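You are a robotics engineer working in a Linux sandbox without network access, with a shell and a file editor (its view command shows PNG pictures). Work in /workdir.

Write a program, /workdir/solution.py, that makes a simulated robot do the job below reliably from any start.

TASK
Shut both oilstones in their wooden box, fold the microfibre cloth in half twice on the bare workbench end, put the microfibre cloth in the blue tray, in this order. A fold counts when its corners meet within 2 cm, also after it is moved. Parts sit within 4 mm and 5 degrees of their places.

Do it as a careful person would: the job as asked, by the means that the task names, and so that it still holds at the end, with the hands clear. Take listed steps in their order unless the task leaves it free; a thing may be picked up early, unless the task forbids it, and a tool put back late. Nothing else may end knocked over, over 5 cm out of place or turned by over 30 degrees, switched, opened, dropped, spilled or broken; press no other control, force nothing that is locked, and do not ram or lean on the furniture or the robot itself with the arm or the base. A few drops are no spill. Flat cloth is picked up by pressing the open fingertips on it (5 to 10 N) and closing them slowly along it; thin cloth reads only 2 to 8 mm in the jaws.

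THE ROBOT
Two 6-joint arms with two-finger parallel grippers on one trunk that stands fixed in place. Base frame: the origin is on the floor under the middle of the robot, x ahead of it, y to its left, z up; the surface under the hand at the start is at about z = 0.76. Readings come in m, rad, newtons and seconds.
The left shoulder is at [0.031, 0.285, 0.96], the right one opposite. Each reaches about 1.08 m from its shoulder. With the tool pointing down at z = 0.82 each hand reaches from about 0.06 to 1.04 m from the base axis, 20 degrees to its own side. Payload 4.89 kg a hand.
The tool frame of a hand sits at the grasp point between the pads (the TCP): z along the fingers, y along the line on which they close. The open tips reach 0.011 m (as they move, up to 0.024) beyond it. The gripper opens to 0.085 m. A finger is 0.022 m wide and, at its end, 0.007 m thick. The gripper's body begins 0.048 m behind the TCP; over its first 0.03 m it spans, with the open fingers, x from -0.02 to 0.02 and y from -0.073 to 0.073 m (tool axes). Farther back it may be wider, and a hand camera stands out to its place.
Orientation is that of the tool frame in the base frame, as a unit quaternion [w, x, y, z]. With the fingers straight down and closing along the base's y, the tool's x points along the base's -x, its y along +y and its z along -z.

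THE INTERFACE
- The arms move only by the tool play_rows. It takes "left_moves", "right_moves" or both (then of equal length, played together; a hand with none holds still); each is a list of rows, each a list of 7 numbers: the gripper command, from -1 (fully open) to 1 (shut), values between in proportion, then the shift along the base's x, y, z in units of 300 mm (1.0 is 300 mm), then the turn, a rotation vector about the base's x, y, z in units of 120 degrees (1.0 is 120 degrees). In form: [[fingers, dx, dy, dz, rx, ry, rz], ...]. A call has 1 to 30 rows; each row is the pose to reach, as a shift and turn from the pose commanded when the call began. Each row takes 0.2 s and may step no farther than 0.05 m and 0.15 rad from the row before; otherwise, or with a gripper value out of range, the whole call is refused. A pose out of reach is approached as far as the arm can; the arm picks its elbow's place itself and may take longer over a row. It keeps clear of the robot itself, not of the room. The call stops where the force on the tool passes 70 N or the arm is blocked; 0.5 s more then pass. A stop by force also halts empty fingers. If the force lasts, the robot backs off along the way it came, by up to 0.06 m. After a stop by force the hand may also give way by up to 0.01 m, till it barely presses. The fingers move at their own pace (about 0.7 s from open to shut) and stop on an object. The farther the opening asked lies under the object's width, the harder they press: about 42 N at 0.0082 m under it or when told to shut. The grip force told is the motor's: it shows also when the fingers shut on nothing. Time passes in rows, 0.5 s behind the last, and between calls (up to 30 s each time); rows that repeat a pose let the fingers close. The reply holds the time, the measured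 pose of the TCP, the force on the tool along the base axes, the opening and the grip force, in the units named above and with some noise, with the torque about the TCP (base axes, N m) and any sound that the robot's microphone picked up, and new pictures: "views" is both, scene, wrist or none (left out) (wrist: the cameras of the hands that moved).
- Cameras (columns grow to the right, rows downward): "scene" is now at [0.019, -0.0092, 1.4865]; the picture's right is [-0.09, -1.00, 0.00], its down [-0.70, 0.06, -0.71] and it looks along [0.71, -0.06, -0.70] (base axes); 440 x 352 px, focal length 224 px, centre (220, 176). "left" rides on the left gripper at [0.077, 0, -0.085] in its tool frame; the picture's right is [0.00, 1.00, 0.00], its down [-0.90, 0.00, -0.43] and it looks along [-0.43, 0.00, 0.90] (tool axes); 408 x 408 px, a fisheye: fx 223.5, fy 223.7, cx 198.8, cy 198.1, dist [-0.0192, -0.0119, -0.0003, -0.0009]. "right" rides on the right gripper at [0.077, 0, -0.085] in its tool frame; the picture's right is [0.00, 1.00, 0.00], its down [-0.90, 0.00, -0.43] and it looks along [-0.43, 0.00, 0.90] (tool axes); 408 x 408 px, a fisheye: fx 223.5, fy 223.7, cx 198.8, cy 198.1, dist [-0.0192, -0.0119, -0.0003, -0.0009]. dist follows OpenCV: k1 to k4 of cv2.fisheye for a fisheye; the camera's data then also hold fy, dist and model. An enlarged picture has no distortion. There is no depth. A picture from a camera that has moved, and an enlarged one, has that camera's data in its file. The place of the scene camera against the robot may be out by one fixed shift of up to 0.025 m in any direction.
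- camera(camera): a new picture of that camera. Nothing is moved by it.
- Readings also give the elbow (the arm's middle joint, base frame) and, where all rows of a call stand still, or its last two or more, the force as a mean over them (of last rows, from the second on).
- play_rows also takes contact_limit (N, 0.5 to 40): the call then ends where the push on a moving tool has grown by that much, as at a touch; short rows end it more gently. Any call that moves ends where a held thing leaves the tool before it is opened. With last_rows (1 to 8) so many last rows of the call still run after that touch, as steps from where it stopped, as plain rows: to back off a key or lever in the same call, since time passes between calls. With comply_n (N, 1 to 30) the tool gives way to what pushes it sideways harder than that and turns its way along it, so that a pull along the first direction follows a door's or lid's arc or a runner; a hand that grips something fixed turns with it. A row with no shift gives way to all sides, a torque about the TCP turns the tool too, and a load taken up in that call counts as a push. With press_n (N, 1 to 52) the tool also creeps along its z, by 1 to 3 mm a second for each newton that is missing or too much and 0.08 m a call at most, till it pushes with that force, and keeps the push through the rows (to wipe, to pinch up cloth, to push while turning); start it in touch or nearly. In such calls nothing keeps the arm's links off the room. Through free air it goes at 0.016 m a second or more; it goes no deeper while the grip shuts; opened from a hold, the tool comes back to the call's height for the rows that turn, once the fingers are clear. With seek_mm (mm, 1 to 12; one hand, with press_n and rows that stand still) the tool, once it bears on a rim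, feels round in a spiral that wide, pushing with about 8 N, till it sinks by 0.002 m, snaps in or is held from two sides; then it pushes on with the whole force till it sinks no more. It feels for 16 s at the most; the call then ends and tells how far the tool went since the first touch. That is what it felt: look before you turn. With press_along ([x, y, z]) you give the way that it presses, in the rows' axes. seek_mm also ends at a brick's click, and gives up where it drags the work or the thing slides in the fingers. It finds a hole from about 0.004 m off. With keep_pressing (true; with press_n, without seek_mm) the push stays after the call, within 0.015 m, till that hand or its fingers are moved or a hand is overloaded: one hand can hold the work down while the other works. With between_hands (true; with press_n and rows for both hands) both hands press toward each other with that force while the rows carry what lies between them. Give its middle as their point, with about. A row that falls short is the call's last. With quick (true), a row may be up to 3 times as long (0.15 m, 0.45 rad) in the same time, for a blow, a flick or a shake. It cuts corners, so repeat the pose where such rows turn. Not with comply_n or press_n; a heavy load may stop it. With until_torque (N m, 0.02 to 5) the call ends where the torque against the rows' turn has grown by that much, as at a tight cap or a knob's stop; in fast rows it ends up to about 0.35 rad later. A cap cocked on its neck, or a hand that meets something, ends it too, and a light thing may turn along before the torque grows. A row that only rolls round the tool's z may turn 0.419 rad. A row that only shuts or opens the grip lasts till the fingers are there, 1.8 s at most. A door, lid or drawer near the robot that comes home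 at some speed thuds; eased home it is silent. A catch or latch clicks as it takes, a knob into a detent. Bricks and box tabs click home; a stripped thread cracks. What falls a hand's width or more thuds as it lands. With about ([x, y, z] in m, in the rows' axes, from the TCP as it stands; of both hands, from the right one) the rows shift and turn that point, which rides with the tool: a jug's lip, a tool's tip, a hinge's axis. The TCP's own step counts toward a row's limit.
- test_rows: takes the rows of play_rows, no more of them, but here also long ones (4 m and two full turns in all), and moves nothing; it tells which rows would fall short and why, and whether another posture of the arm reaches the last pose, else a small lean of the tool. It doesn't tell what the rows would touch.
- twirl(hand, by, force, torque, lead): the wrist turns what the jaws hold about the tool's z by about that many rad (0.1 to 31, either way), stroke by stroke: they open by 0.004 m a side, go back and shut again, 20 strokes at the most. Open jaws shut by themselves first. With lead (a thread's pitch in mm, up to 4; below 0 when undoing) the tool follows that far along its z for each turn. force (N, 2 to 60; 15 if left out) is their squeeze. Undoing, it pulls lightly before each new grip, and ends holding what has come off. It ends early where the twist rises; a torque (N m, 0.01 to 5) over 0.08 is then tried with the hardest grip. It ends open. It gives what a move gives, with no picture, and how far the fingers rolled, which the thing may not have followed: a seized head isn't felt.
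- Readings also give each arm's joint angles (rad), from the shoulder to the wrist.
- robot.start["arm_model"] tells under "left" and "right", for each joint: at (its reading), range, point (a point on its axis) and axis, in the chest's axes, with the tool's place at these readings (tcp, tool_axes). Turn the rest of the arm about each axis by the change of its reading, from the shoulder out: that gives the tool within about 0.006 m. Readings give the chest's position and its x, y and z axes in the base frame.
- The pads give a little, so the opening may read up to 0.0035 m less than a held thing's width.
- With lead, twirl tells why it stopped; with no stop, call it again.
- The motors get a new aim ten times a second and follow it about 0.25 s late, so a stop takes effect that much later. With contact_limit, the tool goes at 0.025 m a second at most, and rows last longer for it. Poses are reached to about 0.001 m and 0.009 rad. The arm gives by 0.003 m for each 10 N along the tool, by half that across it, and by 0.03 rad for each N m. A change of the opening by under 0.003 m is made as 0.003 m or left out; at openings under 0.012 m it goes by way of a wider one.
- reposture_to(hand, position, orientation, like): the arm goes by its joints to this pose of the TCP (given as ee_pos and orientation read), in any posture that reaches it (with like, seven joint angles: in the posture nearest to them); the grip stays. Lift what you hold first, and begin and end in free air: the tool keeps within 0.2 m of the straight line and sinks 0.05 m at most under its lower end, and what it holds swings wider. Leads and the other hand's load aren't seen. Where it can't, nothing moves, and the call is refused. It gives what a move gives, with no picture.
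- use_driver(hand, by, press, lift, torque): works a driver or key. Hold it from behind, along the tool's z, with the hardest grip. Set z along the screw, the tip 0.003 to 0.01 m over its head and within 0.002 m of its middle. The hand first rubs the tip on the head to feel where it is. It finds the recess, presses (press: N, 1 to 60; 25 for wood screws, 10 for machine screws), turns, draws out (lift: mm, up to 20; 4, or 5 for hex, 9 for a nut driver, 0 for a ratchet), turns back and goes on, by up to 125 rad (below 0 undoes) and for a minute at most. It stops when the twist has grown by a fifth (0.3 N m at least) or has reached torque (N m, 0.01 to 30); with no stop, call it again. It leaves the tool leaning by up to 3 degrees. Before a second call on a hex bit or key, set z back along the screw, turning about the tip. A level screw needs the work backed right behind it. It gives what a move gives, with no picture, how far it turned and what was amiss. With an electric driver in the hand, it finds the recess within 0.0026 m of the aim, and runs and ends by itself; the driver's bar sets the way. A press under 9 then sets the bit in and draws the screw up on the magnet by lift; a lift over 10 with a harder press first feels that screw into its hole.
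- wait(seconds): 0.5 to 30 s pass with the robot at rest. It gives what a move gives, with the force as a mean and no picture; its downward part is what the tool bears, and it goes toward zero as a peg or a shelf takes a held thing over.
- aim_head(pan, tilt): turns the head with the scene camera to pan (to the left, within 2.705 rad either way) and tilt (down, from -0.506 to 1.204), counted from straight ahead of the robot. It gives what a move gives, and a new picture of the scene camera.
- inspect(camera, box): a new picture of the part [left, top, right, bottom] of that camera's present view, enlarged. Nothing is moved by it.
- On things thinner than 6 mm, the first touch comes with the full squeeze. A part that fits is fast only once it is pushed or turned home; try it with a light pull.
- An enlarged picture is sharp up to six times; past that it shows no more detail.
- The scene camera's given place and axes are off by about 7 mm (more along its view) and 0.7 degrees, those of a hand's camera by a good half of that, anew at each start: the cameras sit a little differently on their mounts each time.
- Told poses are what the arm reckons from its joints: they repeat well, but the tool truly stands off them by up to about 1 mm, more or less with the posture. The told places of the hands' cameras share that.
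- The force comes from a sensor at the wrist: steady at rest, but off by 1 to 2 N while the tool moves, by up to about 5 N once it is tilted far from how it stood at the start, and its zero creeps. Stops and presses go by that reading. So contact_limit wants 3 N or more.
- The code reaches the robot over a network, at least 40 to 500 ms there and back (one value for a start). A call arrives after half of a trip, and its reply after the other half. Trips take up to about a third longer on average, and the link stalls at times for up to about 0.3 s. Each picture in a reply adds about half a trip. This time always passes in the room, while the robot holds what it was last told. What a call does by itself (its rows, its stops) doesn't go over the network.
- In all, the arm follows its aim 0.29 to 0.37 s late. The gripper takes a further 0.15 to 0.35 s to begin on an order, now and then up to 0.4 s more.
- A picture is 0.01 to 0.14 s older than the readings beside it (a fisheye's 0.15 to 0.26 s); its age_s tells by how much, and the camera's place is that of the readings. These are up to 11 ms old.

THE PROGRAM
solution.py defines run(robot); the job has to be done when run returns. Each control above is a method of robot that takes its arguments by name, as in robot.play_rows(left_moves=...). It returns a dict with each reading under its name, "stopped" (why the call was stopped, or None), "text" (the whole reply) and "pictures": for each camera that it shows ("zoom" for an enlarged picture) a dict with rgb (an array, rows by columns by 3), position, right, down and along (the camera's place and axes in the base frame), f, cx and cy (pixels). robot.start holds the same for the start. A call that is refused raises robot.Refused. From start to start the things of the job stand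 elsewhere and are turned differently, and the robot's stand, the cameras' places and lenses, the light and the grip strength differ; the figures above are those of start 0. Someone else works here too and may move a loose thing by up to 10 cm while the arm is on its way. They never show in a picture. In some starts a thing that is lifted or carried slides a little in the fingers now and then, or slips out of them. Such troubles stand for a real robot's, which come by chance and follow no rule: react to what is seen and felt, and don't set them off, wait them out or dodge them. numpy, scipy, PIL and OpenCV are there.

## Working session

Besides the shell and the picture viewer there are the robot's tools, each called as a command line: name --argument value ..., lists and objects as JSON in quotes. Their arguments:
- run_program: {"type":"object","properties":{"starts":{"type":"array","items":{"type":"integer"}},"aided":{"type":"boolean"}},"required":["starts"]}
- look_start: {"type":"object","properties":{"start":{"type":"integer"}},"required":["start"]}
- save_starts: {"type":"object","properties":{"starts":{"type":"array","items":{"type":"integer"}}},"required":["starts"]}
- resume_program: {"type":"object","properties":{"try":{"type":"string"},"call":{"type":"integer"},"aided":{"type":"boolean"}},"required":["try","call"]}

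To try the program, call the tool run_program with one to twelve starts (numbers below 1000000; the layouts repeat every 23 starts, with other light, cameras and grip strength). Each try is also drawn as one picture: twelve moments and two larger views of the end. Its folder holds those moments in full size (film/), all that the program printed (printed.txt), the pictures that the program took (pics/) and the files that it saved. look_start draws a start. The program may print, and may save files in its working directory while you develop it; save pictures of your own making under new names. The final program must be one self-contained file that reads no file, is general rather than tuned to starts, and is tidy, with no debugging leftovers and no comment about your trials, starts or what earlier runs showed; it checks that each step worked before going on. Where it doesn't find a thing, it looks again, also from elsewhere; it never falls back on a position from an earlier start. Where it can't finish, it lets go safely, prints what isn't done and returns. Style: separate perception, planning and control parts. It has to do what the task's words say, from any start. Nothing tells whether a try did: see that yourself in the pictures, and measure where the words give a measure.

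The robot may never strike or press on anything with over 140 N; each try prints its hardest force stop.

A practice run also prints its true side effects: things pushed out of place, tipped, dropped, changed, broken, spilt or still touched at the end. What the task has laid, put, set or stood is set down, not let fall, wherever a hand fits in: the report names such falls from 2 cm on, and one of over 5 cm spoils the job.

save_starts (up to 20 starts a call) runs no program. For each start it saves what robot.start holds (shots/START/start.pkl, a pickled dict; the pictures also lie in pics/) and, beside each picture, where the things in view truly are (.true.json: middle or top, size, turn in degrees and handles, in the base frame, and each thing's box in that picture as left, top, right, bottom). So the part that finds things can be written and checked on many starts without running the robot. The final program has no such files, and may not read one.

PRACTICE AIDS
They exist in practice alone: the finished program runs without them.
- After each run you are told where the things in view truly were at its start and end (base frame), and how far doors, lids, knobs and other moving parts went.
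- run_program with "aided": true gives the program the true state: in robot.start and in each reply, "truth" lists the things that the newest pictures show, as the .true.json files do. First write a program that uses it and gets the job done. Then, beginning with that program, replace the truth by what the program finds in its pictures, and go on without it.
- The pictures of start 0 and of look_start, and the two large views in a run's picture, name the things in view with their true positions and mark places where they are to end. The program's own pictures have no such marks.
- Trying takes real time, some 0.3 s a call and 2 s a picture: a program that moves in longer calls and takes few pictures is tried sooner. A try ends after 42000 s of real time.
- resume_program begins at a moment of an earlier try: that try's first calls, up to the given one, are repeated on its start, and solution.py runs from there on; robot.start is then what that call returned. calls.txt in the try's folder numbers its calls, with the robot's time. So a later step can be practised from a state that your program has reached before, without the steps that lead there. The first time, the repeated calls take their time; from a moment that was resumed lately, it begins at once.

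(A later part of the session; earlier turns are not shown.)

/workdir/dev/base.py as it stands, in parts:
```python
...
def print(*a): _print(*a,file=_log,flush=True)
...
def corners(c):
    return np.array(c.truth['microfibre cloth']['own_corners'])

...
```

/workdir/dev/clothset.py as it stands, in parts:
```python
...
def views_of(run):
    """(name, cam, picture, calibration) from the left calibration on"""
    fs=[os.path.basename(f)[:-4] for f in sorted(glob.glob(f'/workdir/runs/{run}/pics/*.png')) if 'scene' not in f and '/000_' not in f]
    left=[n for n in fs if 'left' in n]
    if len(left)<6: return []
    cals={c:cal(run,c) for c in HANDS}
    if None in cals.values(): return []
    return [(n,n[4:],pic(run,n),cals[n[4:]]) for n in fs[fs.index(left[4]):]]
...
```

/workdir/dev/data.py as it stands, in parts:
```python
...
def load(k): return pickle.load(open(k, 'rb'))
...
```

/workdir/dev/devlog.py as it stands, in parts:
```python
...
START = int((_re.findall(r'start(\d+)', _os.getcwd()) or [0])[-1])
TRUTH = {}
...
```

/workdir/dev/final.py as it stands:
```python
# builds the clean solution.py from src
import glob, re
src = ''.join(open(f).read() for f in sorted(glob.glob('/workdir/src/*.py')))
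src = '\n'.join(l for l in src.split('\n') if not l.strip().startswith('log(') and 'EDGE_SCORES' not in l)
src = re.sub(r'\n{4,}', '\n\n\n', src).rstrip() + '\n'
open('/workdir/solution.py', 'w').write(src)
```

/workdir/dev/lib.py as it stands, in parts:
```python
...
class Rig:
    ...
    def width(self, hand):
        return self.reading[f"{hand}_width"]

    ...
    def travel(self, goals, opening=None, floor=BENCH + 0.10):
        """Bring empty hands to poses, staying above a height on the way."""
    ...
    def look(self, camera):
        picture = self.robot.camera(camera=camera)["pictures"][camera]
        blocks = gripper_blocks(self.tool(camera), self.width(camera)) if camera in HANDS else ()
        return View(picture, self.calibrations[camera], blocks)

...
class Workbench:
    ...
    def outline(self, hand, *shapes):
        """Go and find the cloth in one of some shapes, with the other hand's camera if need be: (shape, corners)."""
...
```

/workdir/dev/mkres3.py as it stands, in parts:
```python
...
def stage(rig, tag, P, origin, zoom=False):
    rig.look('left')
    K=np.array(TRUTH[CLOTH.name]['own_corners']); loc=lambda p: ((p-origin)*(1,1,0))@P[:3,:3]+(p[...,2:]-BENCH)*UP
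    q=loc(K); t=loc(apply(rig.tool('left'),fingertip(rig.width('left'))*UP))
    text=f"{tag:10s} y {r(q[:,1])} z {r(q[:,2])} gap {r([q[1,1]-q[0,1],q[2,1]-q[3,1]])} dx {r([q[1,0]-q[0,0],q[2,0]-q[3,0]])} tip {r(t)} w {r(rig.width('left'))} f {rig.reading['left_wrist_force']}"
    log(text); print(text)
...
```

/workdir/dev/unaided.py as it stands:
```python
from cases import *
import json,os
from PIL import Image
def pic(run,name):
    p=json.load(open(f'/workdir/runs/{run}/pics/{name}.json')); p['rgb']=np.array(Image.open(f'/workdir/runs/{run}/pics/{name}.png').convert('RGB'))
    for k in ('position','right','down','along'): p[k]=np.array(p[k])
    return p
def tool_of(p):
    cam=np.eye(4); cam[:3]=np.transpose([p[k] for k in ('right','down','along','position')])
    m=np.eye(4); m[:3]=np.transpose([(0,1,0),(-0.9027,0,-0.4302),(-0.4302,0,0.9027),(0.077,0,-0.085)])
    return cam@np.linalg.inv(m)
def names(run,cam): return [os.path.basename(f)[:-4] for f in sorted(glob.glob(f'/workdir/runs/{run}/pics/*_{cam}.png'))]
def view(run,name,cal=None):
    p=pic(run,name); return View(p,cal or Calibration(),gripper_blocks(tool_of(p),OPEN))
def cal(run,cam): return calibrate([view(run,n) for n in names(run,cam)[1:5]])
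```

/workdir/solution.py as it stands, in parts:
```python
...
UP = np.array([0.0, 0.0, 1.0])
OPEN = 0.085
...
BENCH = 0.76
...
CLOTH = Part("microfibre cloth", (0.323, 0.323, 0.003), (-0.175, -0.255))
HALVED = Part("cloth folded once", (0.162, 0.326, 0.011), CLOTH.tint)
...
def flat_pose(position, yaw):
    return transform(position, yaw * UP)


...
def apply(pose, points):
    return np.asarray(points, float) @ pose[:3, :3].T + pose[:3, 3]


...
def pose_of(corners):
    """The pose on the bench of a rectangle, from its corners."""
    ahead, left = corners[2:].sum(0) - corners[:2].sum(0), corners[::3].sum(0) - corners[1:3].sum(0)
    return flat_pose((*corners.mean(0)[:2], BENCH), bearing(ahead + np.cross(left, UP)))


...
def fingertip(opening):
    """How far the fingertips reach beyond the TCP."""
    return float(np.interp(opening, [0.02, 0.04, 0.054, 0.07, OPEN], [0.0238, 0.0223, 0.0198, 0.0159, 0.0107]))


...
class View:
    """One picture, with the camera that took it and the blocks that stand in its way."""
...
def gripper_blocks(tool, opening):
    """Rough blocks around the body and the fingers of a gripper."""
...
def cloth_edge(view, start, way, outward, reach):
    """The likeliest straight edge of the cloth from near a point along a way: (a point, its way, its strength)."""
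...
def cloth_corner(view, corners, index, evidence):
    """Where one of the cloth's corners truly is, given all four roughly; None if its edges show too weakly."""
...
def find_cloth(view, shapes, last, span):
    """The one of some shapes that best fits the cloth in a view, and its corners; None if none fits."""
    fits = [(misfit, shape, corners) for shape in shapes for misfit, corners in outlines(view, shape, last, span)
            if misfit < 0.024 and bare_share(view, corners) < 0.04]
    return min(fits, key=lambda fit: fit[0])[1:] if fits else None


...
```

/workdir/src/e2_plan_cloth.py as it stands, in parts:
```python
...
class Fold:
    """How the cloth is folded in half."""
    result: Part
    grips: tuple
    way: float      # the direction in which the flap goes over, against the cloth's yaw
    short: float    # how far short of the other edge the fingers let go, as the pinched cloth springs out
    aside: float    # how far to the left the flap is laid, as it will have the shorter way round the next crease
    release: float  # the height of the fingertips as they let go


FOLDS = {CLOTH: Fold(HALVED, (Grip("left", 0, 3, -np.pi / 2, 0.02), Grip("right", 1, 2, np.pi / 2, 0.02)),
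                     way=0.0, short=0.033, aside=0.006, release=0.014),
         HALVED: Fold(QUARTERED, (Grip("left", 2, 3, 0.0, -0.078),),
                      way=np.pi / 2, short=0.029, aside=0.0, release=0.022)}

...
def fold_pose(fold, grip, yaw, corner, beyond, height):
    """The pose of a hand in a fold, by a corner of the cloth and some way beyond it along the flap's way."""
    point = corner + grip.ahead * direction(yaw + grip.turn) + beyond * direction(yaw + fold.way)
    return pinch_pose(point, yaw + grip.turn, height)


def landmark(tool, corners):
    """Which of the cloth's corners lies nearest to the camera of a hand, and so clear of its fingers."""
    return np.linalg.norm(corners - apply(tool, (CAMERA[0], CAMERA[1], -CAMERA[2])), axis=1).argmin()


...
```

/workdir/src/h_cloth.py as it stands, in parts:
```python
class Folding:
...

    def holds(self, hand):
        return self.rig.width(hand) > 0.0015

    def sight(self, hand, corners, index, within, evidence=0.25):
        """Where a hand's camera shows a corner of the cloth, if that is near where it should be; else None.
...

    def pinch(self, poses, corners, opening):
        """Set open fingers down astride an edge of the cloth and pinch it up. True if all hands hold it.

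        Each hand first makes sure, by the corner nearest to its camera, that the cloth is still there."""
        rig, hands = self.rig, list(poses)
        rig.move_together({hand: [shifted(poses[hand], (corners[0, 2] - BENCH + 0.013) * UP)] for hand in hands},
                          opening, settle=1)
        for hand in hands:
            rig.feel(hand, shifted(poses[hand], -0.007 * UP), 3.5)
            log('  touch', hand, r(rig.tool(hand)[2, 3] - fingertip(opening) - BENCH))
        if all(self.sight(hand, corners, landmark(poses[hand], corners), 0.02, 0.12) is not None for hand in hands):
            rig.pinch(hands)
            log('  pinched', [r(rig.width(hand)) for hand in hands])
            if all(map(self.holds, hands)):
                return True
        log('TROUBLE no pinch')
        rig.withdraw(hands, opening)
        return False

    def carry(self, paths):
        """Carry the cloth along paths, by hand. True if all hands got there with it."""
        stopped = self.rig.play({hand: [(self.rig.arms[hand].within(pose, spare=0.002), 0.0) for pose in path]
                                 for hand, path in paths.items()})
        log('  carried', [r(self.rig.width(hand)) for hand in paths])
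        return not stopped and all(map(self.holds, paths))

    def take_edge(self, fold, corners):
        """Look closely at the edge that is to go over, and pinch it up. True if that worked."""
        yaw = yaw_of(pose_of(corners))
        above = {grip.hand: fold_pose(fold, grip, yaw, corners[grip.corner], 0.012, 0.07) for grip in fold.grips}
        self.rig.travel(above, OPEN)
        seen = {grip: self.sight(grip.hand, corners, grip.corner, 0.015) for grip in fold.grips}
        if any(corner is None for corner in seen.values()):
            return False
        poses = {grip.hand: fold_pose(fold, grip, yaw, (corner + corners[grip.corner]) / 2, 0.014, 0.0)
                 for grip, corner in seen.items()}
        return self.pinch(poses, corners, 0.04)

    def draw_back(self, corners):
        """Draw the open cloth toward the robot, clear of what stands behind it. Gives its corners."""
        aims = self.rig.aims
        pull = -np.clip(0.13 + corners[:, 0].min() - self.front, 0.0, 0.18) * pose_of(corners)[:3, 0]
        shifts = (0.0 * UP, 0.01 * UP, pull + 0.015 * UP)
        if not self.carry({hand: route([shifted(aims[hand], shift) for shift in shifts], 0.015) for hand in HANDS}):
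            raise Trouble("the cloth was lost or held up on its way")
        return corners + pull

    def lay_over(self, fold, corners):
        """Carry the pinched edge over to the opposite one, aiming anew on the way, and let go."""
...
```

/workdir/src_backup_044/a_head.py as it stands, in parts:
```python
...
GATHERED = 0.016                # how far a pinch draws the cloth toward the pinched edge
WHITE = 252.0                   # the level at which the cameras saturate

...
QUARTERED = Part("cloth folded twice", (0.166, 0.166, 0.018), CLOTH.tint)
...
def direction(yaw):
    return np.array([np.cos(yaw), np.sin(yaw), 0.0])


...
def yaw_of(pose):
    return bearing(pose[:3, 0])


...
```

```bash
cd /workdir && cp dev/final_v4.py solution.py && cd dev && cat > t_edge.py <<'EOF'
from clothset import *
import sys
TRUE={'045_start23034':-333.5,'045_start23027':-329.4,'045_start23025':-328.4}
def two(run):
    vs=views_of(run); L=[x for x in vs if x[1]=='left']
    if len(L)<9: return None
    wide,above,touch,mid,after=L[-5:]
    V=lambda x,w=OPEN: View(x[2],x[3],gripper_blocks(tool_of(x[2]),w))
    g=lambda x: flat_pose((*(tool_of(x[2])[:2,3]-(0.04,0)),BENCH),0)
    f=find_cloth(V(wide),[HALVED],g(wide),.5)
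    if not f or tool_of(touch[2])[2,3]>.82: return None
    K=f[1]; P=pose_of(K); ey=P[:3,1]; ex=P[:3,0]
    a2=cloth_corner(V(above),K,2,.25); a1=cloth_corner(V(above),K,1,.25); t1=cloth_corner(V(touch,.04),K,1,.12)
    def midedge(v,z):
        m=(K[1]+K[2])/2; m[2]=BENCH+z; p,w,s=cloth_edge(v,m-0.047*ex,ex,-ey,0.012); return p
    loc=lambda p: np.nan if p is None else 1000*(p-K[3])@ey
    t2=TRUE.get(run,np.nan)
    if os.path.exists(f'/workdir/runs/{run}/shots.pkl'):
        for d in load(f'/workdir/runs/{run}/shots.pkl'):
            if np.allclose(d['picture']['position'],above[2]['position'],atol=2e-4): t2=loc(np.array(d['truth'][CLOTH.name]['own_corners'][2]))
    return run,[loc(x) for x in (K[1],K[2],a1,a2,t1,midedge(V(above),.011),apply(tool_of(touch[2]),fingertip(0)*UP))]+[t2]
if __name__=='__main__':
    R=[x for x in Pool(2).map(two,[os.path.basename(d) for k in sys.argv[1:] for d in sorted(glob.glob(f'/workdir/runs/{k}_*'))]) if x]
    pickle.dump(R,open('/workdir/dev/edge.pkl','wb'))
EOF
OMP_NUM_THREADS=1 timeout 570 python t_edge.py 023 033 035 038 044 045; python - <<'EOF'
import pickle,numpy as np
R=pickle.load(open('/workdir/dev/edge.pkl','rb')); N=np.array([x[0] for x in R]); K1,K2,a1,a2,t1,m,tip,t2=np.array([x[1] for x in R]).T
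np.set_printoptions(linewidth=200,precision=1,suppress=True)
def st(n,e): e=e[~np.isnan(e)]; print(f'{n:28s} n {len(e)} mean {e.mean():5.1f} sd {e.std():4.1f} min {e.min():5.1f} max {e.max():5.1f}')
ref=(t1+t2)/2
for n,e in {'present (K2+a2)/2':(K2+a2)/2,'(K1+K2+2a2)/4':(K1+K2+2*a2)/4,'(K1+a2)/2':(K1+a2)/2,'(2K1+K2+a2)/4':(2*K1+K2+a2)/4,'(a1+a2)/2':(a1+a2)/2,'mid':m,'K1':K1,'a1':a1,'(K1+K2)/2':(K1+K2)/2,'(2a1+a2)/3':(2*a1+a2)/3}.items(): st(n,e-ref)
st('t2-t1',t2-t1); st('tip-ref',tip-ref); st('tip-t1',tip-t1); st('a1-t1',a1-t1); st('a2-t1',a2-t1); st('m-t1',m-t1); print(np.isnan(a1).sum())
for i in np.argsort(t1-tip)[:8]: print(N[i],np.array([K1[i],K2[i],a1[i],a2[i],m[i],tip[i],t2[i]])-t1[i])
EOF
```

```text
present (K2+a2)/2            n 26 mean   3.1 sd  1.9 min   0.9 max   8.5
(K1+K2+2a2)/4                n 26 mean   1.8 sd  1.9 min  -0.3 max   6.9
(K1+a2)/2                    n 26 mean   0.5 sd  1.8 min  -1.5 max   5.2
(2K1+K2+a2)/4                n 26 mean   1.2 sd  1.3 min  -0.5 max   4.4
(a1+a2)/2                    n 26 mean   0.5 sd  1.8 min  -1.5 max   5.2
mid                          n 26 mean   3.6 sd  1.3 min   1.2 max   7.4
K1                           n 26 mean  -0.6 sd  1.1 min  -2.5 max   2.7
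a1                           n 26 mean  -0.6 sd  0.9 min  -2.5 max   1.7
(K1+K2)/2                    n 26 mean   2.0 sd  1.0 min   0.2 max   4.9
(2a1+a2)/3                   n 26 mean   0.1 sd  1.4 min  -1.7 max   3.4
t2-t1                        n 26 mean   1.0 sd  1.0 min  -0.7 max   3.4
tip-ref                      n 26 mean  17.1 sd  2.0 min  14.2 max  22.8
tip-t1                       n 70 mean  17.5 sd  1.6 min  14.5 max  23.2
a1-t1                        n 70 mean   0.1 sd  0.7 min  -1.1 max   1.9
a2-t1                        n 70 mean   2.0 sd  2.3 min  -1.2 max  10.8
m-t1                         n 70 mean   4.1 sd  1.1 min   2.1 max   7.5
0
044_start23022 [ 0.6  8.3  0.7  9.4  7.5 23.2  nan]
045_start23034 [ 0.8  6.4  0.9  6.6  5.6 22.8 -0. ]
033_start88 [ 2.9  7.3  1.9  5.4  6.1 21.3  0.3]
035_start1021 [ 0.7  6.4  0.8  8.5  7.5 20.8  nan]
023_start65 [-1.2  5.4 -0.1  9.6  7.1 20.5 -0.5]
035_start1012 [ 1.7  6.3  1.8  3.4  5.  20.4  nan]
035_start1013 [ 1.7  7.7  1.8  2.6  6.7 20.1  nan]
044_start23021 [ 0.9  5.9  0.9  3.   4.4 19.4  nan]
```

```bash
cd /workdir && python - <<'EOF'
def rep(a,b):
    global s
    assert s.count(a)==1,a
    s=s.replace(a,b)
f='src/h_cloth.py'; s=open(f).read()
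old=s[s.index('    def take_edge('):s.index('    def draw_back(')]
rep(old,'''    def take_edge(self, fold, corners):
        """Look closely at the edge that is to go over, and pinch it up. True if that worked."""
        yaw = yaw_of(pose_of(corners))
        above = {grip.hand: fold_pose(fold, grip, yaw, corners[grip.corner], 0.012, 0.07) for grip in fold.grips}
        self.rig.travel(above, OPEN)
        poses = {}
        for grip in fold.grips:
            mark = landmark(above[grip.hand], corners)
            seen = self.sight(grip.hand, corners, mark, 0.015)
            if seen is None:
                return False
            edge = ((seen + corners[mark]) / 2 - corners[grip.corner]) @ direction(yaw + fold.way)
            poses[grip.hand] = fold_pose(fold, grip, yaw, corners[grip.corner], edge + 0.014, 0.0)
        return self.pinch(poses, corners, 0.04, fold.bite)

''')
rep('def pinch(self, poses, corners, opening):','def pinch(self, poses, corners, opening, bite=THINNEST):')
rep('''            if all(map(self.holds, hands)):
                return True''','''            if min(map(rig.width, hands)) > bite:
                return True''')
rep('''    def holds(self, hand):
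        return self.rig.width(hand) > 0.0015

''','')
rep('return not stopped and all(map(self.holds, paths))','return not stopped and min(map(self.rig.width, paths)) > THINNEST')
open(f,'w').write(s)
f='src/e2_plan_cloth.py'; s=open(f).read()
rep('''    release: float  # the height of the fingertips as they let go
''','''    release: float  # the height of the fingertips as they let go
    bite: float     # the least opening at which the fingers have got all layers
''')
rep('release=0.014),','release=0.014, bite=THINNEST),')
rep('release=0.022)}','release=0.022, bite=0.0044)}')
open(f,'w').write(s)
f='src/a_head.py'; s=open(f).read()
rep('''WHITE = 252.0 ''','''THINNEST = 0.0015               # the least opening at which shut fingers have cloth between them
WHITE = 252.0 ''')
open(f,'w').write(s)
EOF
cd dev && cat > o3.py <<'EOF'
RUN=int(_re.findall(r'(\d+)_start', _os.getcwd())[-1])
def trial(rig,bench,f,K):
    P=pose_of(K); o=K[3]; fold=FOLDS[HALVED]; grip=fold.grips[0]; yaw=yaw_of(P)
    S=lambda tag: stage(rig,tag,P,o)
    if START==23025:
        rig.look('left'); T=np.array(TRUTH[CLOTH.name]['own_corners'])
        c=K[2]+((T[2]-K[2])@P[:3,1])*P[:3,1]
        rig.travel({'left':fold_pose(fold,grip,yaw,c,0.012,0.07)},OPEN)
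        ok=f.pinch({'left':fold_pose(fold,grip,yaw,c,0.005,0.0)},K,0.04,fold.bite); print('shallow pinch accepted:',ok); S('after')
        if not ok:
            K=bench.outline('left',HALVED)[1]; yaw=yaw_of(pose_of(K)); assert f.take_edge(fold,K)
    else: assert f.take_edge(fold,K)
    S('pinched')
    f.lay_over(fold,K-GATHERED*direction(yaw+fold.way)); S('clear')
    print(bench.outline('left',HALVED,QUARTERED)[0].name)
EOF
python mkres3.py o3.py 045_start23034 045_start23027 045_start23025
```

```text
045_start23034 call 95
045_start23027 call 97
045_start23025 call 95
```

resume_program --try "045_start23025" --call 95 --aided true

```text
start 23025: the program ran to its end; ended at 245 s after 26 calls; force stops 0; side effects: none; picture: runs/057_start23025/film.png
truly, at the start (base frame, m): wooden box middle [0.877, -0.127, 0.769], turned 65.0 degrees; long oilstone middle [0.594, -0.26, 0.776], turned -82.0 degrees; short oilstone middle [0.608, -0.362, 0.776], turned -82.0 degrees; wooden lid middle [0.699, -0.294, 0.775], turned -86.0 degrees; microfibre cloth middle [0.736, 0.16, 0.763], its own corners [[0.557, 0.315, 0.763], [0.582, -0.007, 0.764], [0.904, 0.011, 0.763], [0.88, 0.333, 0.765]], 100% lying open; bare workbench end top [0.71, -0.04, 0.76], turned -90.0 degrees; hone tray top [0.65, -0.304, 0.764], turned -84.0 degrees; blue tray middle [0.65, -0.304, 0.77], turned -84.0 degrees
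truly, at the end (base frame, m): wooden box middle [0.877, -0.128, 0.769], turned 65.0 degrees; wooden lid middle [0.877, -0.127, 0.789], turned -115.0 degrees; microfibre cloth middle [0.643, 0.216, 0.772], its own corners [[0.711, 0.307, 0.772], [0.708, 0.307, 0.777], [0.71, 0.299, 0.785], [0.714, 0.301, 0.765]], 27% lying open; bare workbench end top [0.71, -0.04, 0.76], turned -90.0 degrees; hone tray top [0.65, -0.304, 0.764], turned -84.0 degrees; blue tray middle [0.65, -0.304, 0.77], turned -84.0 degrees; charger clip jaw middle [0.81, 0.419, 0.772], turned to -0.0 degrees (shut 0.0, open 22.0); charger clip middle [0.811, 0.417, 0.766], turned -80.0 degrees; charger lead middle [0.782, 0.533, 0.786]; old battery charger middle [0.898, 0.524, 0.827], turned -80.0 degrees
truly, parts that move: charger clip jaw turns from 0 (shut) to 22 (open) degrees: -0 at the start, -0 to -0 on the way, -0 at the end
shallow pinch accepted: False
after      y [-13.6, -334.7, -341.6, -20.1] z [15.0, 11.0, 3.0, 5.0] gap [-321.1, -321.5] dx [2.4, -3.7] tip [-78.1, -323.8, 55.5] w 39.5 f [0.2, -0.1, -0.4]
pinched    y [-25.6, -346.6, -354.2, -31.2] z [15.0, 17.0, 5.0, 5.0] gap [-320.9, -323.0] dx [0.4, -7.9] tip [-78.3, -329.7, 5.6] w 8.4 f [1.1, 1.6, 6.6]
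clear      y [-22.9, -22.6, -30.7, -29.2] z [12.0, 17.0, 25.0, 5.0] gap [0.3, -1.6] dx [-3.0, -4.2] tip [-81.2, 1.5, 103.4] w 40.3 f [0.0, -0.6, -0.7]
cloth folded twice
```

resume_program --try "045_start23034" --call 95 --aided true

```text
start 23034: the program ran to its end; ended at 238 s after 15 calls; force stops 0; side effects: none; picture: runs/058_start23034/film.png
truly, at the start (base frame, m): wooden box middle [0.913, -0.071, 0.769], turned -75.0 degrees; long oilstone middle [0.664, -0.268, 0.776], turned -87.0 degrees; short oilstone middle [0.667, -0.371, 0.776], turned -87.0 degrees; wooden lid middle [0.765, -0.312, 0.775], turned -91.0 degrees; microfibre cloth middle [0.817, 0.199, 0.763], its own corners [[0.643, 0.36, 0.763], [0.658, 0.037, 0.764], [0.981, 0.045, 0.763], [0.966, 0.367, 0.765]], 100% lying open; bare workbench end top [0.76, -0.04, 0.76], turned -90.0 degrees; hone tray top [0.715, -0.317, 0.764], turned -89.0 degrees; blue tray middle [0.715, -0.317, 0.77], turned -89.0 degrees
truly, at the end (base frame, m): wooden box middle [0.912, -0.071, 0.769], turned -75.0 degrees; wooden lid middle [0.912, -0.071, 0.789], turned -75.0 degrees; microfibre cloth middle [0.718, 0.272, 0.772], its own corners [[0.791, 0.358, 0.77], [0.79, 0.36, 0.776], [0.788, 0.353, 0.785], [0.792, 0.352, 0.764]], 27% lying open; bare workbench end top [0.76, -0.04, 0.76], turned -90.0 degrees; hone tray top [0.715, -0.317, 0.764], turned -89.0 degrees; charger clip jaw middle [0.86, 0.419, 0.772], turned to -0.0 degrees (shut 0.0, open 22.0); charger clip middle [0.861, 0.417, 0.766], turned -80.0 degrees; blue tray middle [0.715, -0.317, 0.77], turned -89.0 degrees; charger lead middle [0.832, 0.533, 0.786]; old battery charger middle [0.948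, 0.524, 0.827], turned -80.0 degrees
truly, parts that move: charger clip jaw turns from 0 (shut) to 22 (open) degrees: -0 at the start, -0 to -0 on the way, -0 at the end
pinched    y [-17.9, -339.2, -346.9, -24.2] z [16.0, 20.0, 3.0, 5.0] gap [-321.3, -322.8] dx [-8.7, -15.9] tip [-82.1, -317.9, 5.5] w 7.7 f [-1.1, 0.7, 7.3]
clear      y [-14.1, -12.0, -18.9, -20.2] z [10.0, 16.0, 25.0, 4.0] gap [2.1, 1.3] dx [-0.8, -3.9] tip [-79.0, 13.5, 101.5] w 40.0 f [-0.3, 0.5, 0.5]
cloth folded twice
```

```bash
cd /workdir && python dev/final.py && python dev/lint.py; awk 'length>120' solution.py; python -c "import solution"; rm -rf __pycache__; diff dev/final_v4.py solution.py; cp solution.py dev/final_v5.py; md5sum solution.py; grep -n "log(\|open(\|truth" solution.py
```

```text
unused ['_', '__init__', 'run']
[]
29a30
> THINNEST = 0.0015               # the least opening at which shut fingers have cloth between them
721a723
>     bite: float     # the least opening at which the fingers have got all layers
725c727
<                      way=0.0, short=0.033, aside=0.006, release=0.014),
---
>                      way=0.0, short=0.033, aside=0.006, release=0.014, bite=THINNEST),
727c729
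<                       way=np.pi / 2, short=0.029, aside=0.0, release=0.022)}
---
>                       way=np.pi / 2, short=0.029, aside=0.0, release=0.022, bite=0.0044)}
1239,1241d1240
<     def holds(self, hand):
<         return self.rig.width(hand) > 0.0015
< 
1254c1253
<     def pinch(self, poses, corners, opening):
---
>     def pinch(self, poses, corners, opening, bite=THINNEST):
1265c1264
<             if all(map(self.holds, hands)):
---
>             if min(map(rig.width, hands)) > bite:
1274c1273
<         return not stopped and all(map(self.holds, paths))
---
>         return not stopped and min(map(self.rig.width, paths)) > THINNEST
1281,1286c1280,1288
<         seen = {grip: self.sight(grip.hand, corners, grip.corner, 0.015) for grip in fold.grips}
<         if any(corner is None for corner in seen.values()):
<             return False
<         poses = {grip.hand: fold_pose(fold, grip, yaw, (corner + corners[grip.corner]) / 2, 0.014, 0.0)
<                  for grip, corner in seen.items()}
<         return self.pinch(poses, corners, 0.04)
---
>         poses = {}
>         for grip in fold.grips:
>             mark = landmark(above[grip.hand], corners)
>             seen = self.sight(grip.hand, corners, mark, 0.015)
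>             if seen is None:
>                 return False
>             edge = ((seen + corners[mark]) / 2 - corners[grip.corner]) @ direction(yaw + fold.way)
>             poses[grip.hand] = fold_pose(fold, grip, yaw, corners[grip.corner], edge + 0.014, 0.0)
>         return self.pinch(poses, corners, 0.04, fold.bite)
4ae279a61002cd8f7f091878201cb8eb  solution.py
220:        return -np.diff(np.log(rgb + 4.0) - self.calibration.wood)
274:    grey = np.log(area.rgb.mean(-1) + 8.0)
311:    colours = np.log(np.concatenate([area.rgb[area.seen] for area in maps]) + 4.0)
314:    return np.median(wood[wood[:, 0] <= max(np.log(0.75 * WHITE), np.percentile(wood[:, 0], 15))], axis=0)
```

run_program --starts '[23036,23037,23038,23039,23040,23041,23042,23043,23044,23045,23046,23047]'

```text
start 23036: the program ran to its end; ended at 305 s after 143 calls; force stops 0; side effects: none; picture: runs/059_start23036/film.png
truly, at the start (base frame, m): wooden box middle [0.906, -0.226, 0.769], turned 65.0 degrees; long oilstone middle [0.59, -0.268, 0.776], turned -84.0 degrees; short oilstone middle [0.6, -0.37, 0.776], turned -84.0 degrees; wooden lid middle [0.694, -0.305, 0.775], turned -88.0 degrees; microfibre cloth middle [0.76, 0.131, 0.763], its own corners [[0.569, 0.271, 0.763], [0.62, -0.048, 0.764], [0.94, -0.003, 0.763], [0.889, 0.315, 0.765]], 100% lying open; bare workbench end top [0.71, -0.04, 0.76], turned -90.0 degrees; hone tray top [0.644, -0.314, 0.764], turned -86.0 degrees; blue tray middle [0.644, -0.314, 0.77], turned -86.0 degrees
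truly, at the end (base frame, m): wooden box middle [0.906, -0.226, 0.769], turned 64.0 degrees; wooden lid middle [0.906, -0.226, 0.789], turned -116.0 degrees; microfibre cloth middle [0.639, -0.317, 0.777], its own corners [[0.712, -0.231, 0.774], [0.713, -0.229, 0.779], [0.716, -0.236, 0.787], [0.71, -0.238, 0.768]], 27% lying open; bare workbench end top [0.71, -0.04, 0.76], turned -90.0 degrees; hone tray top [0.644, -0.314, 0.764], turned -86.0 degrees; blue tray middle [0.644, -0.314, 0.77], turned -86.0 degrees; charger clip jaw middle [0.81, 0.42, 0.772], turned to -0.0 degrees (shut 0.0, open 22.0); charger clip middle [0.811, 0.417, 0.766], turned -80.0 degrees; charger lead middle [0.782, 0.533, 0.786]
truly, parts that move: charger clip jaw turns from 0 (shut) to 22 (open) degrees: -0 at the start, -0 to -0 on the way, -0 at the end
All done.

start 23037: the program ran to its end; ended at 267 s after 130 calls; force stops 0; side effects: none; picture: runs/059_start23037/film.png
truly, at the start (base frame, m): wooden box middle [0.924, -0.155, 0.769], turned 7.0 degrees; long oilstone middle [0.963, -0.408, 0.776], turned 95.0 degrees; short oilstone middle [0.955, -0.305, 0.776], turned 95.0 degrees; wooden lid middle [0.86, -0.368, 0.775], turned 91.0 degrees; microfibre cloth middle [0.771, 0.129, 0.763], its own corners [[0.597, 0.29, 0.763], [0.612, -0.034, 0.764], [0.935, -0.025, 0.763], [0.92, 0.298, 0.765]], 100% lying open; bare workbench end top [0.76, -0.09, 0.76], turned -90.0 degrees; hone tray top [0.91, -0.361, 0.764], turned 93.0 degrees; blue tray middle [0.91, -0.361, 0.77], turned 93.0 degrees; charger clip jaw middle [0.86, 0.37, 0.772], turned to -0.0 degrees (shut 0.0, open 22.0); charger clip middle [0.861, 0.367, 0.766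], turned -80.0 degrees
truly, at the end (base frame, m): wooden box middle [0.924, -0.155, 0.769], turned 7.0 degrees; wooden lid middle [0.924, -0.155, 0.789], turned 7.0 degrees; microfibre cloth middle [0.914, -0.368, 0.777], its own corners [[0.836, -0.287, 0.774], [0.834, -0.288, 0.78], [0.841, -0.285, 0.787], [0.84, -0.291, 0.768]], 26% lying open; bare workbench end top [0.76, -0.09, 0.76], turned -90.0 degrees; hone tray top [0.91, -0.361, 0.764], turned 93.0 degrees
truly, parts that move: charger clip jaw turns from 0 (shut) to 22 (open) degrees: -0 at the start, -0 to -0 on the way, -0 at the end
All done.

start 23038: the program ran to its end; ended at 308 s after 149 calls; force stops 0; side effects: none; picture: runs/059_start23038/film.png
truly, at the start (base frame, m): wooden box middle [0.864, -0.155, 0.769], turned 71.0 degrees; long oilstone middle [0.602, -0.363, 0.776], turned -1.0 degrees; short oilstone middle [0.705, -0.366, 0.776], turned 0.0 degrees; wooden lid middle [0.652, -0.265, 0.775], turned -4.0 degrees; microfibre cloth middle [0.687, 0.174, 0.763], its own corners [[0.52, 0.342, 0.763], [0.521, 0.018, 0.764], [0.844, 0.013, 0.763], [0.843, 0.336, 0.765]], 100% lying open; bare workbench end top [0.71, -0.04, 0.76], turned -90.0 degrees; hone tray top [0.654, -0.316, 0.764], turned -2.0 degrees; blue tray middle [0.654, -0.316, 0.77], turned -2.0 degrees; charger clip jaw middle [0.81, 0.419, 0.772], turned to -0.0 degrees (shut 0.0, open 22.0); charger clip middle [0.811, 0.417, 0.766], turned -80.0 degrees; charger lead middle [0.782, 0.533, 0.786]
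truly, at the end (base frame, m): wooden box middle [0.864, -0.155, 0.769], turned 71.0 degrees; wooden lid middle [0.864, -0.155, 0.789], turned 70.0 degrees; microfibre cloth middle [0.65, -0.318, 0.777], its own corners [[0.733, -0.239, 0.775], [0.729, -0.239, 0.78], [0.732, -0.248, 0.788], [0.731, -0.244, 0.768]], 26% lying open; bare workbench end top [0.71, -0.04, 0.76], turned -90.0 degrees; hone tray top [0.654, -0.315, 0.764], turned -2.0 degrees; blue tray middle [0.654, -0.315, 0.77], turned -2.0 degrees; charger clip jaw middle [0.81, 0.419, 0.772], turned to -0.0 degrees (shut 0.0, open 22.0); charger clip middle [0.811, 0.417, 0.766], turned -80.0 degrees; charger lead middle [0.782, 0.533, 0.786]
truly, parts that move: charger clip jaw turns from 0 (shut) to 22 (open) degrees: -0 at the start, -0 to -0 on the way, -0 at the end
All done.

start 23039: the program ran to its end; ended at 320 s after 153 calls; force stops 0; side effects: none; picture: runs/059_start23039/film.png
truly, at the start (base frame, m): wooden box middle [0.935, -0.193, 0.769], turned -68.0 degrees; long oilstone middle [0.944, -0.47, 0.776], turned 93.0 degrees; short oilstone middle [0.94, -0.368, 0.776], turned 93.0 degrees; wooden lid middle [0.843, -0.428, 0.775], turned 89.0 degrees; microfibre cloth middle [0.796, 0.084, 0.763], its own corners [[0.617, 0.239, 0.763], [0.642, -0.084, 0.764], [0.965, -0.064, 0.763], [0.939, 0.257, 0.765]], 100% lying open; bare workbench end top [0.81, -0.14, 0.76], turned -90.0 degrees; hone tray top [0.893, -0.422, 0.764], turned 91.0 degrees
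truly, at the end (base frame, m): wooden box middle [0.936, -0.196, 0.769], turned -69.0 degrees; wooden lid middle [0.936, -0.197, 0.789], turned -69.0 degrees; microfibre cloth middle [0.897, -0.427, 0.777], its own corners [[0.837, -0.333, 0.774], [0.834, -0.332, 0.78], [0.841, -0.333, 0.788], [0.843, -0.335, 0.768]], 27% lying open; bare workbench end top [0.81, -0.14, 0.76], turned -90.0 degrees; hone tray top [0.893, -0.422, 0.764], turned 91.0 degrees
truly, parts that move: charger clip jaw turns from 0 (shut) to 22 (open) degrees: -0 at the start, -0 to -0 on the way, -0 at the end
All done.

start 23040: the program ran to its end; ended at 351 s after 160 calls; force stops 0; side effects: none; picture: runs/059_start23040/film.png
truly, at the start (base frame, m): wooden box middle [0.897, -0.082, 0.769], turned 92.0 degrees; long oilstone middle [0.651, -0.268, 0.776], turned -85.0 degrees; short oilstone middle [0.658, -0.371, 0.776], turned -85.0 degrees; wooden lid middle [0.753, -0.308, 0.775], turned -89.0 degrees; microfibre cloth middle [0.705, 0.196, 0.763], its own corners [[0.533, 0.359, 0.763], [0.544, 0.036, 0.764], [0.867, 0.04, 0.763], [0.856, 0.362, 0.765]], 100% lying open; bare workbench end top [0.71, -0.04, 0.76], turned -90.0 degrees; hone tray top [0.703, -0.316, 0.764], turned -87.0 degrees; blue tray middle [0.703, -0.316, 0.77], turned -87.0 degrees
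truly, at the end (base frame, m): wooden box middle [0.898, -0.084, 0.769], turned 92.0 degrees; wooden lid middle [0.898, -0.084, 0.789], turned -88.0 degrees; microfibre cloth middle [0.7, -0.32, 0.777], its own corners [[0.776, -0.239, 0.773], [0.777, -0.235, 0.779], [0.779, -0.243, 0.788], [0.774, -0.243, 0.767]], 27% lying open; bare workbench end top [0.71, -0.04, 0.76], turned -90.0 degrees; hone tray top [0.703, -0.316, 0.764], turned -87.0 degrees; blue tray middle [0.703, -0.316, 0.77], turned -87.0 degrees; charger clip jaw middle [0.81, 0.42, 0.772], turned to -0.0 degrees (shut 0.0, open 22.0); charger clip middle [0.811, 0.417, 0.766], turned -80.0 degrees; charger lead middle [0.782, 0.533, 0.786]
truly, parts that move: charger clip jaw turns from 0 (shut) to 22 (open) degrees: -0 at the start, -0 to -0 on the way, -0 at the end
All done.

start 23041: the program ran to its end; ended at 260 s after 132 calls; force stops 0; side effects: none; picture: runs/059_start23041/film.png
truly, at the start (base frame, m): wooden box middle [0.917, -0.09, 0.769], turned -66.0 degrees; long oilstone middle [0.594, -0.373, 0.776], turned 6.0 degrees; short oilstone middle [0.696, -0.363, 0.776], turned 6.0 degrees; wooden lid middle [0.631, -0.269, 0.775], turned 2.0 degrees; microfibre cloth middle [0.76, 0.159, 0.763], its own corners [[0.551, 0.269, 0.763], [0.649, -0.039, 0.764], [0.958, 0.053, 0.763], [0.86, 0.36, 0.765]], 100% lying open; bare workbench end top [0.71, -0.04, 0.76], turned -90.0 degrees; hone tray top [0.64, -0.319, 0.764], turned 4.0 degrees; blue tray middle [0.64, -0.319, 0.77], turned 4.0 degrees; charger clip jaw middle [0.81, 0.419, 0.772], turned to -0.0 degrees (shut 0.0, open 22.0); charger clip middle [0.811, 0.417, 0.766], turned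 -80.0 degrees
truly, at the end (base frame, m): wooden box middle [0.917, -0.091, 0.769], turned -66.0 degrees; wooden lid middle [0.917, -0.092, 0.789], turned -67.0 degrees; microfibre cloth middle [0.634, -0.319, 0.777], its own corners [[0.707, -0.231, 0.776], [0.706, -0.229, 0.781], [0.706, -0.237, 0.788], [0.702, -0.238, 0.767]], 26% lying open; bare workbench end top [0.71, -0.04, 0.76], turned -90.0 degrees; hone tray top [0.64, -0.319, 0.764], turned 4.0 degrees; blue tray middle [0.64, -0.319, 0.77], turned 4.0 degrees; charger clip jaw middle [0.81, 0.419, 0.772], turned to -0.0 degrees (shut 0.0, open 22.0); charger clip middle [0.811, 0.417, 0.766], turned -80.0 degrees; charger lead middle [0.782, 0.533, 0.786]
truly, parts that move: charger clip jaw turns from 0 (shut) to 22 (open) degrees: -0 at the start, -0 to -0 on the way, -0 at the end
All done.

start 23042: the program ran to its end; ended at 281 s after 140 calls; force stops 0; side effects: none; picture: runs/059_start23042/film.png
truly, at the start (base frame, m): wooden box middle [0.934, -0.26, 0.769], turned 37.0 degrees; long oilstone middle [0.644, -0.32, 0.776], turned -87.0 degrees; short oilstone middle [0.647, -0.423, 0.776], turned -87.0 degrees; wooden lid middle [0.745, -0.364, 0.775], turned -91.0 degrees; microfibre cloth middle [0.783, 0.094, 0.763], its own corners [[0.627, 0.272, 0.763], [0.607, -0.051, 0.764], [0.929, -0.077, 0.763], [0.949, 0.246, 0.765]], 100% lying open; bare workbench end top [0.76, -0.09, 0.76], turned -90.0 degrees; hone tray top [0.695, -0.37, 0.764], turned -89.0 degrees; blue tray middle [0.695, -0.37, 0.77], turned -89.0 degrees
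truly, at the end (base frame, m): wooden box middle [0.933, -0.26, 0.769], turned 37.0 degrees; wooden lid middle [0.933, -0.261, 0.789], turned -144.0 degrees; microfibre cloth middle [0.689, -0.371, 0.777], its own corners [[0.768, -0.292, 0.774], [0.769, -0.289, 0.781], [0.771, -0.298, 0.788], [0.765, -0.297, 0.767]], 26% lying open; bare workbench end top [0.76, -0.09, 0.76], turned -90.0 degrees; hone tray top [0.695, -0.37, 0.764], turned -89.0 degrees; blue tray middle [0.695, -0.37, 0.77], turned -89.0 degrees
truly, parts that move: charger clip jaw turns from 0 (shut) to 22 (open) degrees: -0 at the start, -0 to -0 on the way, -0 at the end
All done.

start 23043: the program ran to its end; ended at 275 s after 132 calls; force stops 0; side effects: none; picture: runs/059_start23043/film.png
truly, at the start (base frame, m): wooden box middle [0.912, -0.187, 0.769], turned 165.0 degrees; long oilstone middle [0.6, -0.365, 0.776], turned -83.0 degrees; short oilstone middle [0.611, -0.468, 0.776], turned -83.0 degrees; wooden lid middle [0.703, -0.401, 0.775], turned -87.0 degrees; microfibre cloth middle [0.698, 0.068, 0.763], its own corners [[0.509, 0.211, 0.763], [0.556, -0.109, 0.764], [0.876, -0.069, 0.763], [0.83, 0.25, 0.765]], 100% lying open; bare workbench end top [0.71, -0.14, 0.76], turned -90.0 degrees; hone tray top [0.654, -0.41, 0.764], turned -85.0 degrees; blue tray middle [0.654, -0.41, 0.77], turned -85.0 degrees; charger clip jaw middle [0.81, 0.32, 0.772], turned to -0.0 degrees (shut 0.0, open 22.0); charger clip middle [0.811, 0.317, 0.766], turned -80.0 degrees
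truly, at the end (base frame, m): wooden box middle [0.913, -0.187, 0.769], turned 165.0 degrees; wooden lid middle [0.914, -0.186, 0.789], turned -15.0 degrees; microfibre cloth middle [0.649, -0.411, 0.777], its own corners [[0.722, -0.323, 0.777], [0.718, -0.324, 0.782], [0.719, -0.33, 0.788], [0.723, -0.329, 0.768]], 27% lying open; bare workbench end top [0.71, -0.14, 0.76], turned -90.0 degrees; hone tray top [0.654, -0.41, 0.764], turned -85.0 degrees; blue tray middle [0.654, -0.41, 0.77], turned -85.0 degrees; charger lead middle [0.782, 0.433, 0.786]; charger clip jaw middle [0.81, 0.32, 0.772], turned to -0.0 degrees (shut 0.0, open 22.0); old water pump middle [0.715, 0.611, 0.84], turned -90.0 degrees; charger clip middle [0.811, 0.317, 0.766], turned -80.0 degrees
truly, parts that move: charger clip jaw turns from 0 (shut) to 22 (open) degrees: -0 at the start, -0 to -0 on the way, -0 at the end
All done.

start 23044: the program ran to its end; ended at 311 s after 138 calls; force stops 0; side effects: none; picture: runs/059_start23044/film.png
truly, at the start (base frame, m): wooden box middle [0.884, -0.08, 0.769], turned -21.0 degrees; long oilstone middle [0.69, -0.259, 0.776], turned -83.0 degrees; short oilstone middle [0.702, -0.361, 0.776], turned -83.0 degrees; wooden lid middle [0.794, -0.295, 0.775], turned -87.0 degrees; microfibre cloth middle [0.755, 0.179, 0.763], its own corners [[0.591, 0.35, 0.763], [0.586, 0.027, 0.764], [0.909, 0.015, 0.763], [0.914, 0.338, 0.765]], 100% lying open; bare workbench end top [0.76, -0.04, 0.76], turned -90.0 degrees; hone tray top [0.745, -0.304, 0.764], turned -85.0 degrees; blue tray middle [0.745, -0.304, 0.77], turned -85.0 degrees
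truly, at the end (base frame, m): wooden box middle [0.885, -0.08, 0.769], turned -21.0 degrees; wooden lid middle [0.884, -0.08, 0.789], turned 159.0 degrees; microfibre cloth middle [0.739, -0.308, 0.777], its own corners [[0.801, -0.214, 0.773], [0.802, -0.211, 0.779], [0.803, -0.218, 0.788], [0.801, -0.222, 0.768]], 27% lying open; bare workbench end top [0.76, -0.04, 0.76], turned -90.0 degrees; hone tray top [0.745, -0.304, 0.764], turned -85.0 degrees; blue tray middle [0.745, -0.304, 0.77], turned -85.0 degrees
truly, parts that move: charger clip jaw turns from 0 (shut) to 22 (open) degrees: -0 at the start, -0 to -0 on the way, -0 at the end
All done.

start 23045: the program ran to its end; ended at 260 s after 130 calls; force stops 0; side effects: none; picture: runs/059_start23045/film.png
truly, at the start (base frame, m): wooden box middle [0.911, -0.116, 0.769], turned 135.0 degrees; long oilstone middle [0.644, -0.368, 0.776], turned 0.0 degrees; short oilstone middle [0.747, -0.369, 0.776], turned 0.0 degrees; wooden lid middle [0.693, -0.269, 0.775], turned -4.0 degrees; microfibre cloth middle [0.733, 0.195, 0.763], its own corners [[0.553, 0.349, 0.763], [0.58, 0.027, 0.764], [0.902, 0.047, 0.763], [0.876, 0.369, 0.765]], 100% lying open; bare workbench end top [0.71, -0.04, 0.76], turned -90.0 degrees; hone tray top [0.696, -0.319, 0.764], turned -2.0 degrees; blue tray middle [0.696, -0.319, 0.77], turned -2.0 degrees; charger clip jaw middle [0.81, 0.419, 0.772], turned to -0.0 degrees (shut 0.0, open 22.0); charger clip middle [0.811, 0.417, 0.766], turned -80.0 degrees; charger lead middle [0.782, 0.533, 0.786]
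truly, at the end (base frame, m): wooden box middle [0.912, -0.117, 0.769], turned 134.0 degrees; wooden lid middle [0.913, -0.117, 0.789], turned -46.0 degrees; microfibre cloth middle [0.692, -0.319, 0.777], its own corners [[0.78, -0.248, 0.774], [0.773, -0.246, 0.779], [0.777, -0.253, 0.786], [0.783, -0.251, 0.769]], 27% lying open; bare workbench end top [0.71, -0.04, 0.76], turned -90.0 degrees; hone tray top [0.696, -0.319, 0.764], turned -2.0 degrees; blue tray middle [0.696, -0.319, 0.77], turned -2.0 degrees; charger clip jaw middle [0.81, 0.419, 0.772], turned to -0.0 degrees (shut 0.0, open 22.0); charger clip middle [0.811, 0.417, 0.766], turned -80.0 degrees; charger lead middle [0.782, 0.533, 0.786]
truly, parts that move: charger clip jaw turns from 0 (shut) to 22 (open) degrees: -0 at the start, -0 to -0 on the way, -0 at the end
All done.

start 23046: the program ran to its end; ended at 268 s after 132 calls; force stops 0; side effects: none; picture: runs/059_start23046/film.png
truly, at the start (base frame, m): wooden box middle [0.885, -0.12, 0.769], turned 80.0 degrees; long oilstone middle [0.643, -0.265, 0.776], turned -89.0 degrees; short oilstone middle [0.644, -0.368, 0.776], turned -89.0 degrees; wooden lid middle [0.743, -0.312, 0.775], turned -93.0 degrees; microfibre cloth middle [0.773, 0.162, 0.763], its own corners [[0.605, 0.329, 0.763], [0.608, 0.005, 0.764], [0.931, 0.002, 0.763], [0.927, 0.325, 0.765]], 100% lying open; bare workbench end top [0.71, -0.04, 0.76], turned -90.0 degrees; hone tray top [0.693, -0.316, 0.764], turned -91.0 degrees; blue tray middle [0.693, -0.316, 0.77], turned -91.0 degrees
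truly, at the end (base frame, m): wooden box middle [0.886, -0.12, 0.769], turned 80.0 degrees; wooden lid middle [0.886, -0.12, 0.789], turned -100.0 degrees; microfibre cloth middle [0.687, -0.316, 0.777], its own corners [[0.768, -0.235, 0.774], [0.768, -0.237, 0.78], [0.765, -0.244, 0.788], [0.766, -0.241, 0.768]], 26% lying open; bare workbench end top [0.71, -0.04, 0.76], turned -90.0 degrees; hone tray top [0.693, -0.316, 0.764], turned -91.0 degrees; blue tray middle [0.693, -0.316, 0.77], turned -91.0 degrees; charger clip jaw middle [0.81, 0.419, 0.772], turned to -0.0 degrees (shut 0.0, open 22.0); charger clip middle [0.811, 0.417, 0.766], turned -80.0 degrees; charger lead middle [0.782, 0.533, 0.786]
truly, parts that move: charger clip jaw turns from 0 (shut) to 22 (open) degrees: -0 at the start, -0 to -0 on the way, -0 at the end
All done.

start 23047: the program ran to its end; ended at 259 s after 138 calls; force stops 0; side effects: none; picture: runs/059_start23047/film.png
truly, at the start (base frame, m): wooden box middle [0.862, -0.157, 0.769], turned -32.0 degrees; long oilstone middle [0.715, -0.328, 0.776], turned -176.0 degrees; short oilstone middle [0.612, -0.335, 0.776], turned -176.0 degrees; wooden lid middle [0.674, -0.43, 0.775], turned -180.0 degrees; microfibre cloth middle [0.752, 0.061, 0.763], its own corners [[0.606, 0.246, 0.763], [0.571, -0.076, 0.764], [0.887, -0.117, 0.766], [0.926, 0.204, 0.765]], 100% lying open; bare workbench end top [0.71, -0.14, 0.76], turned -90.0 degrees; hone tray top [0.667, -0.38, 0.764], turned -178.0 degrees; blue tray middle [0.667, -0.38, 0.77], turned -178.0 degrees
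truly, at the end (base frame, m): wooden box middle [0.862, -0.157, 0.769], turned -32.0 degrees; wooden lid middle [0.863, -0.157, 0.789], turned 148.0 degrees; microfibre cloth middle [0.661, -0.383, 0.777], its own corners [[0.735, -0.296, 0.774], [0.735, -0.299, 0.78], [0.736, -0.305, 0.788], [0.733, -0.3, 0.768]], 26% lying open; bare workbench end top [0.71, -0.14, 0.76], turned -90.0 degrees; hone tray top [0.667, -0.38, 0.764], turned -178.0 degrees; blue tray middle [0.667, -0.38, 0.77], turned -178.0 degrees; charger lead middle [0.782, 0.433, 0.786]; charger clip jaw middle [0.81, 0.32, 0.772], turned to -0.0 degrees (shut 0.0, open 22.0); old water pump middle [0.715, 0.611, 0.84], turned -90.0 degrees; charger clip middle [0.811, 0.317, 0.766], turned -80.0 degrees
truly, parts that move: charger clip jaw turns from 0 (shut) to 22 (open) degrees: -0 at the start, -0 to -0 on the way, -0 at the end
All done.
```

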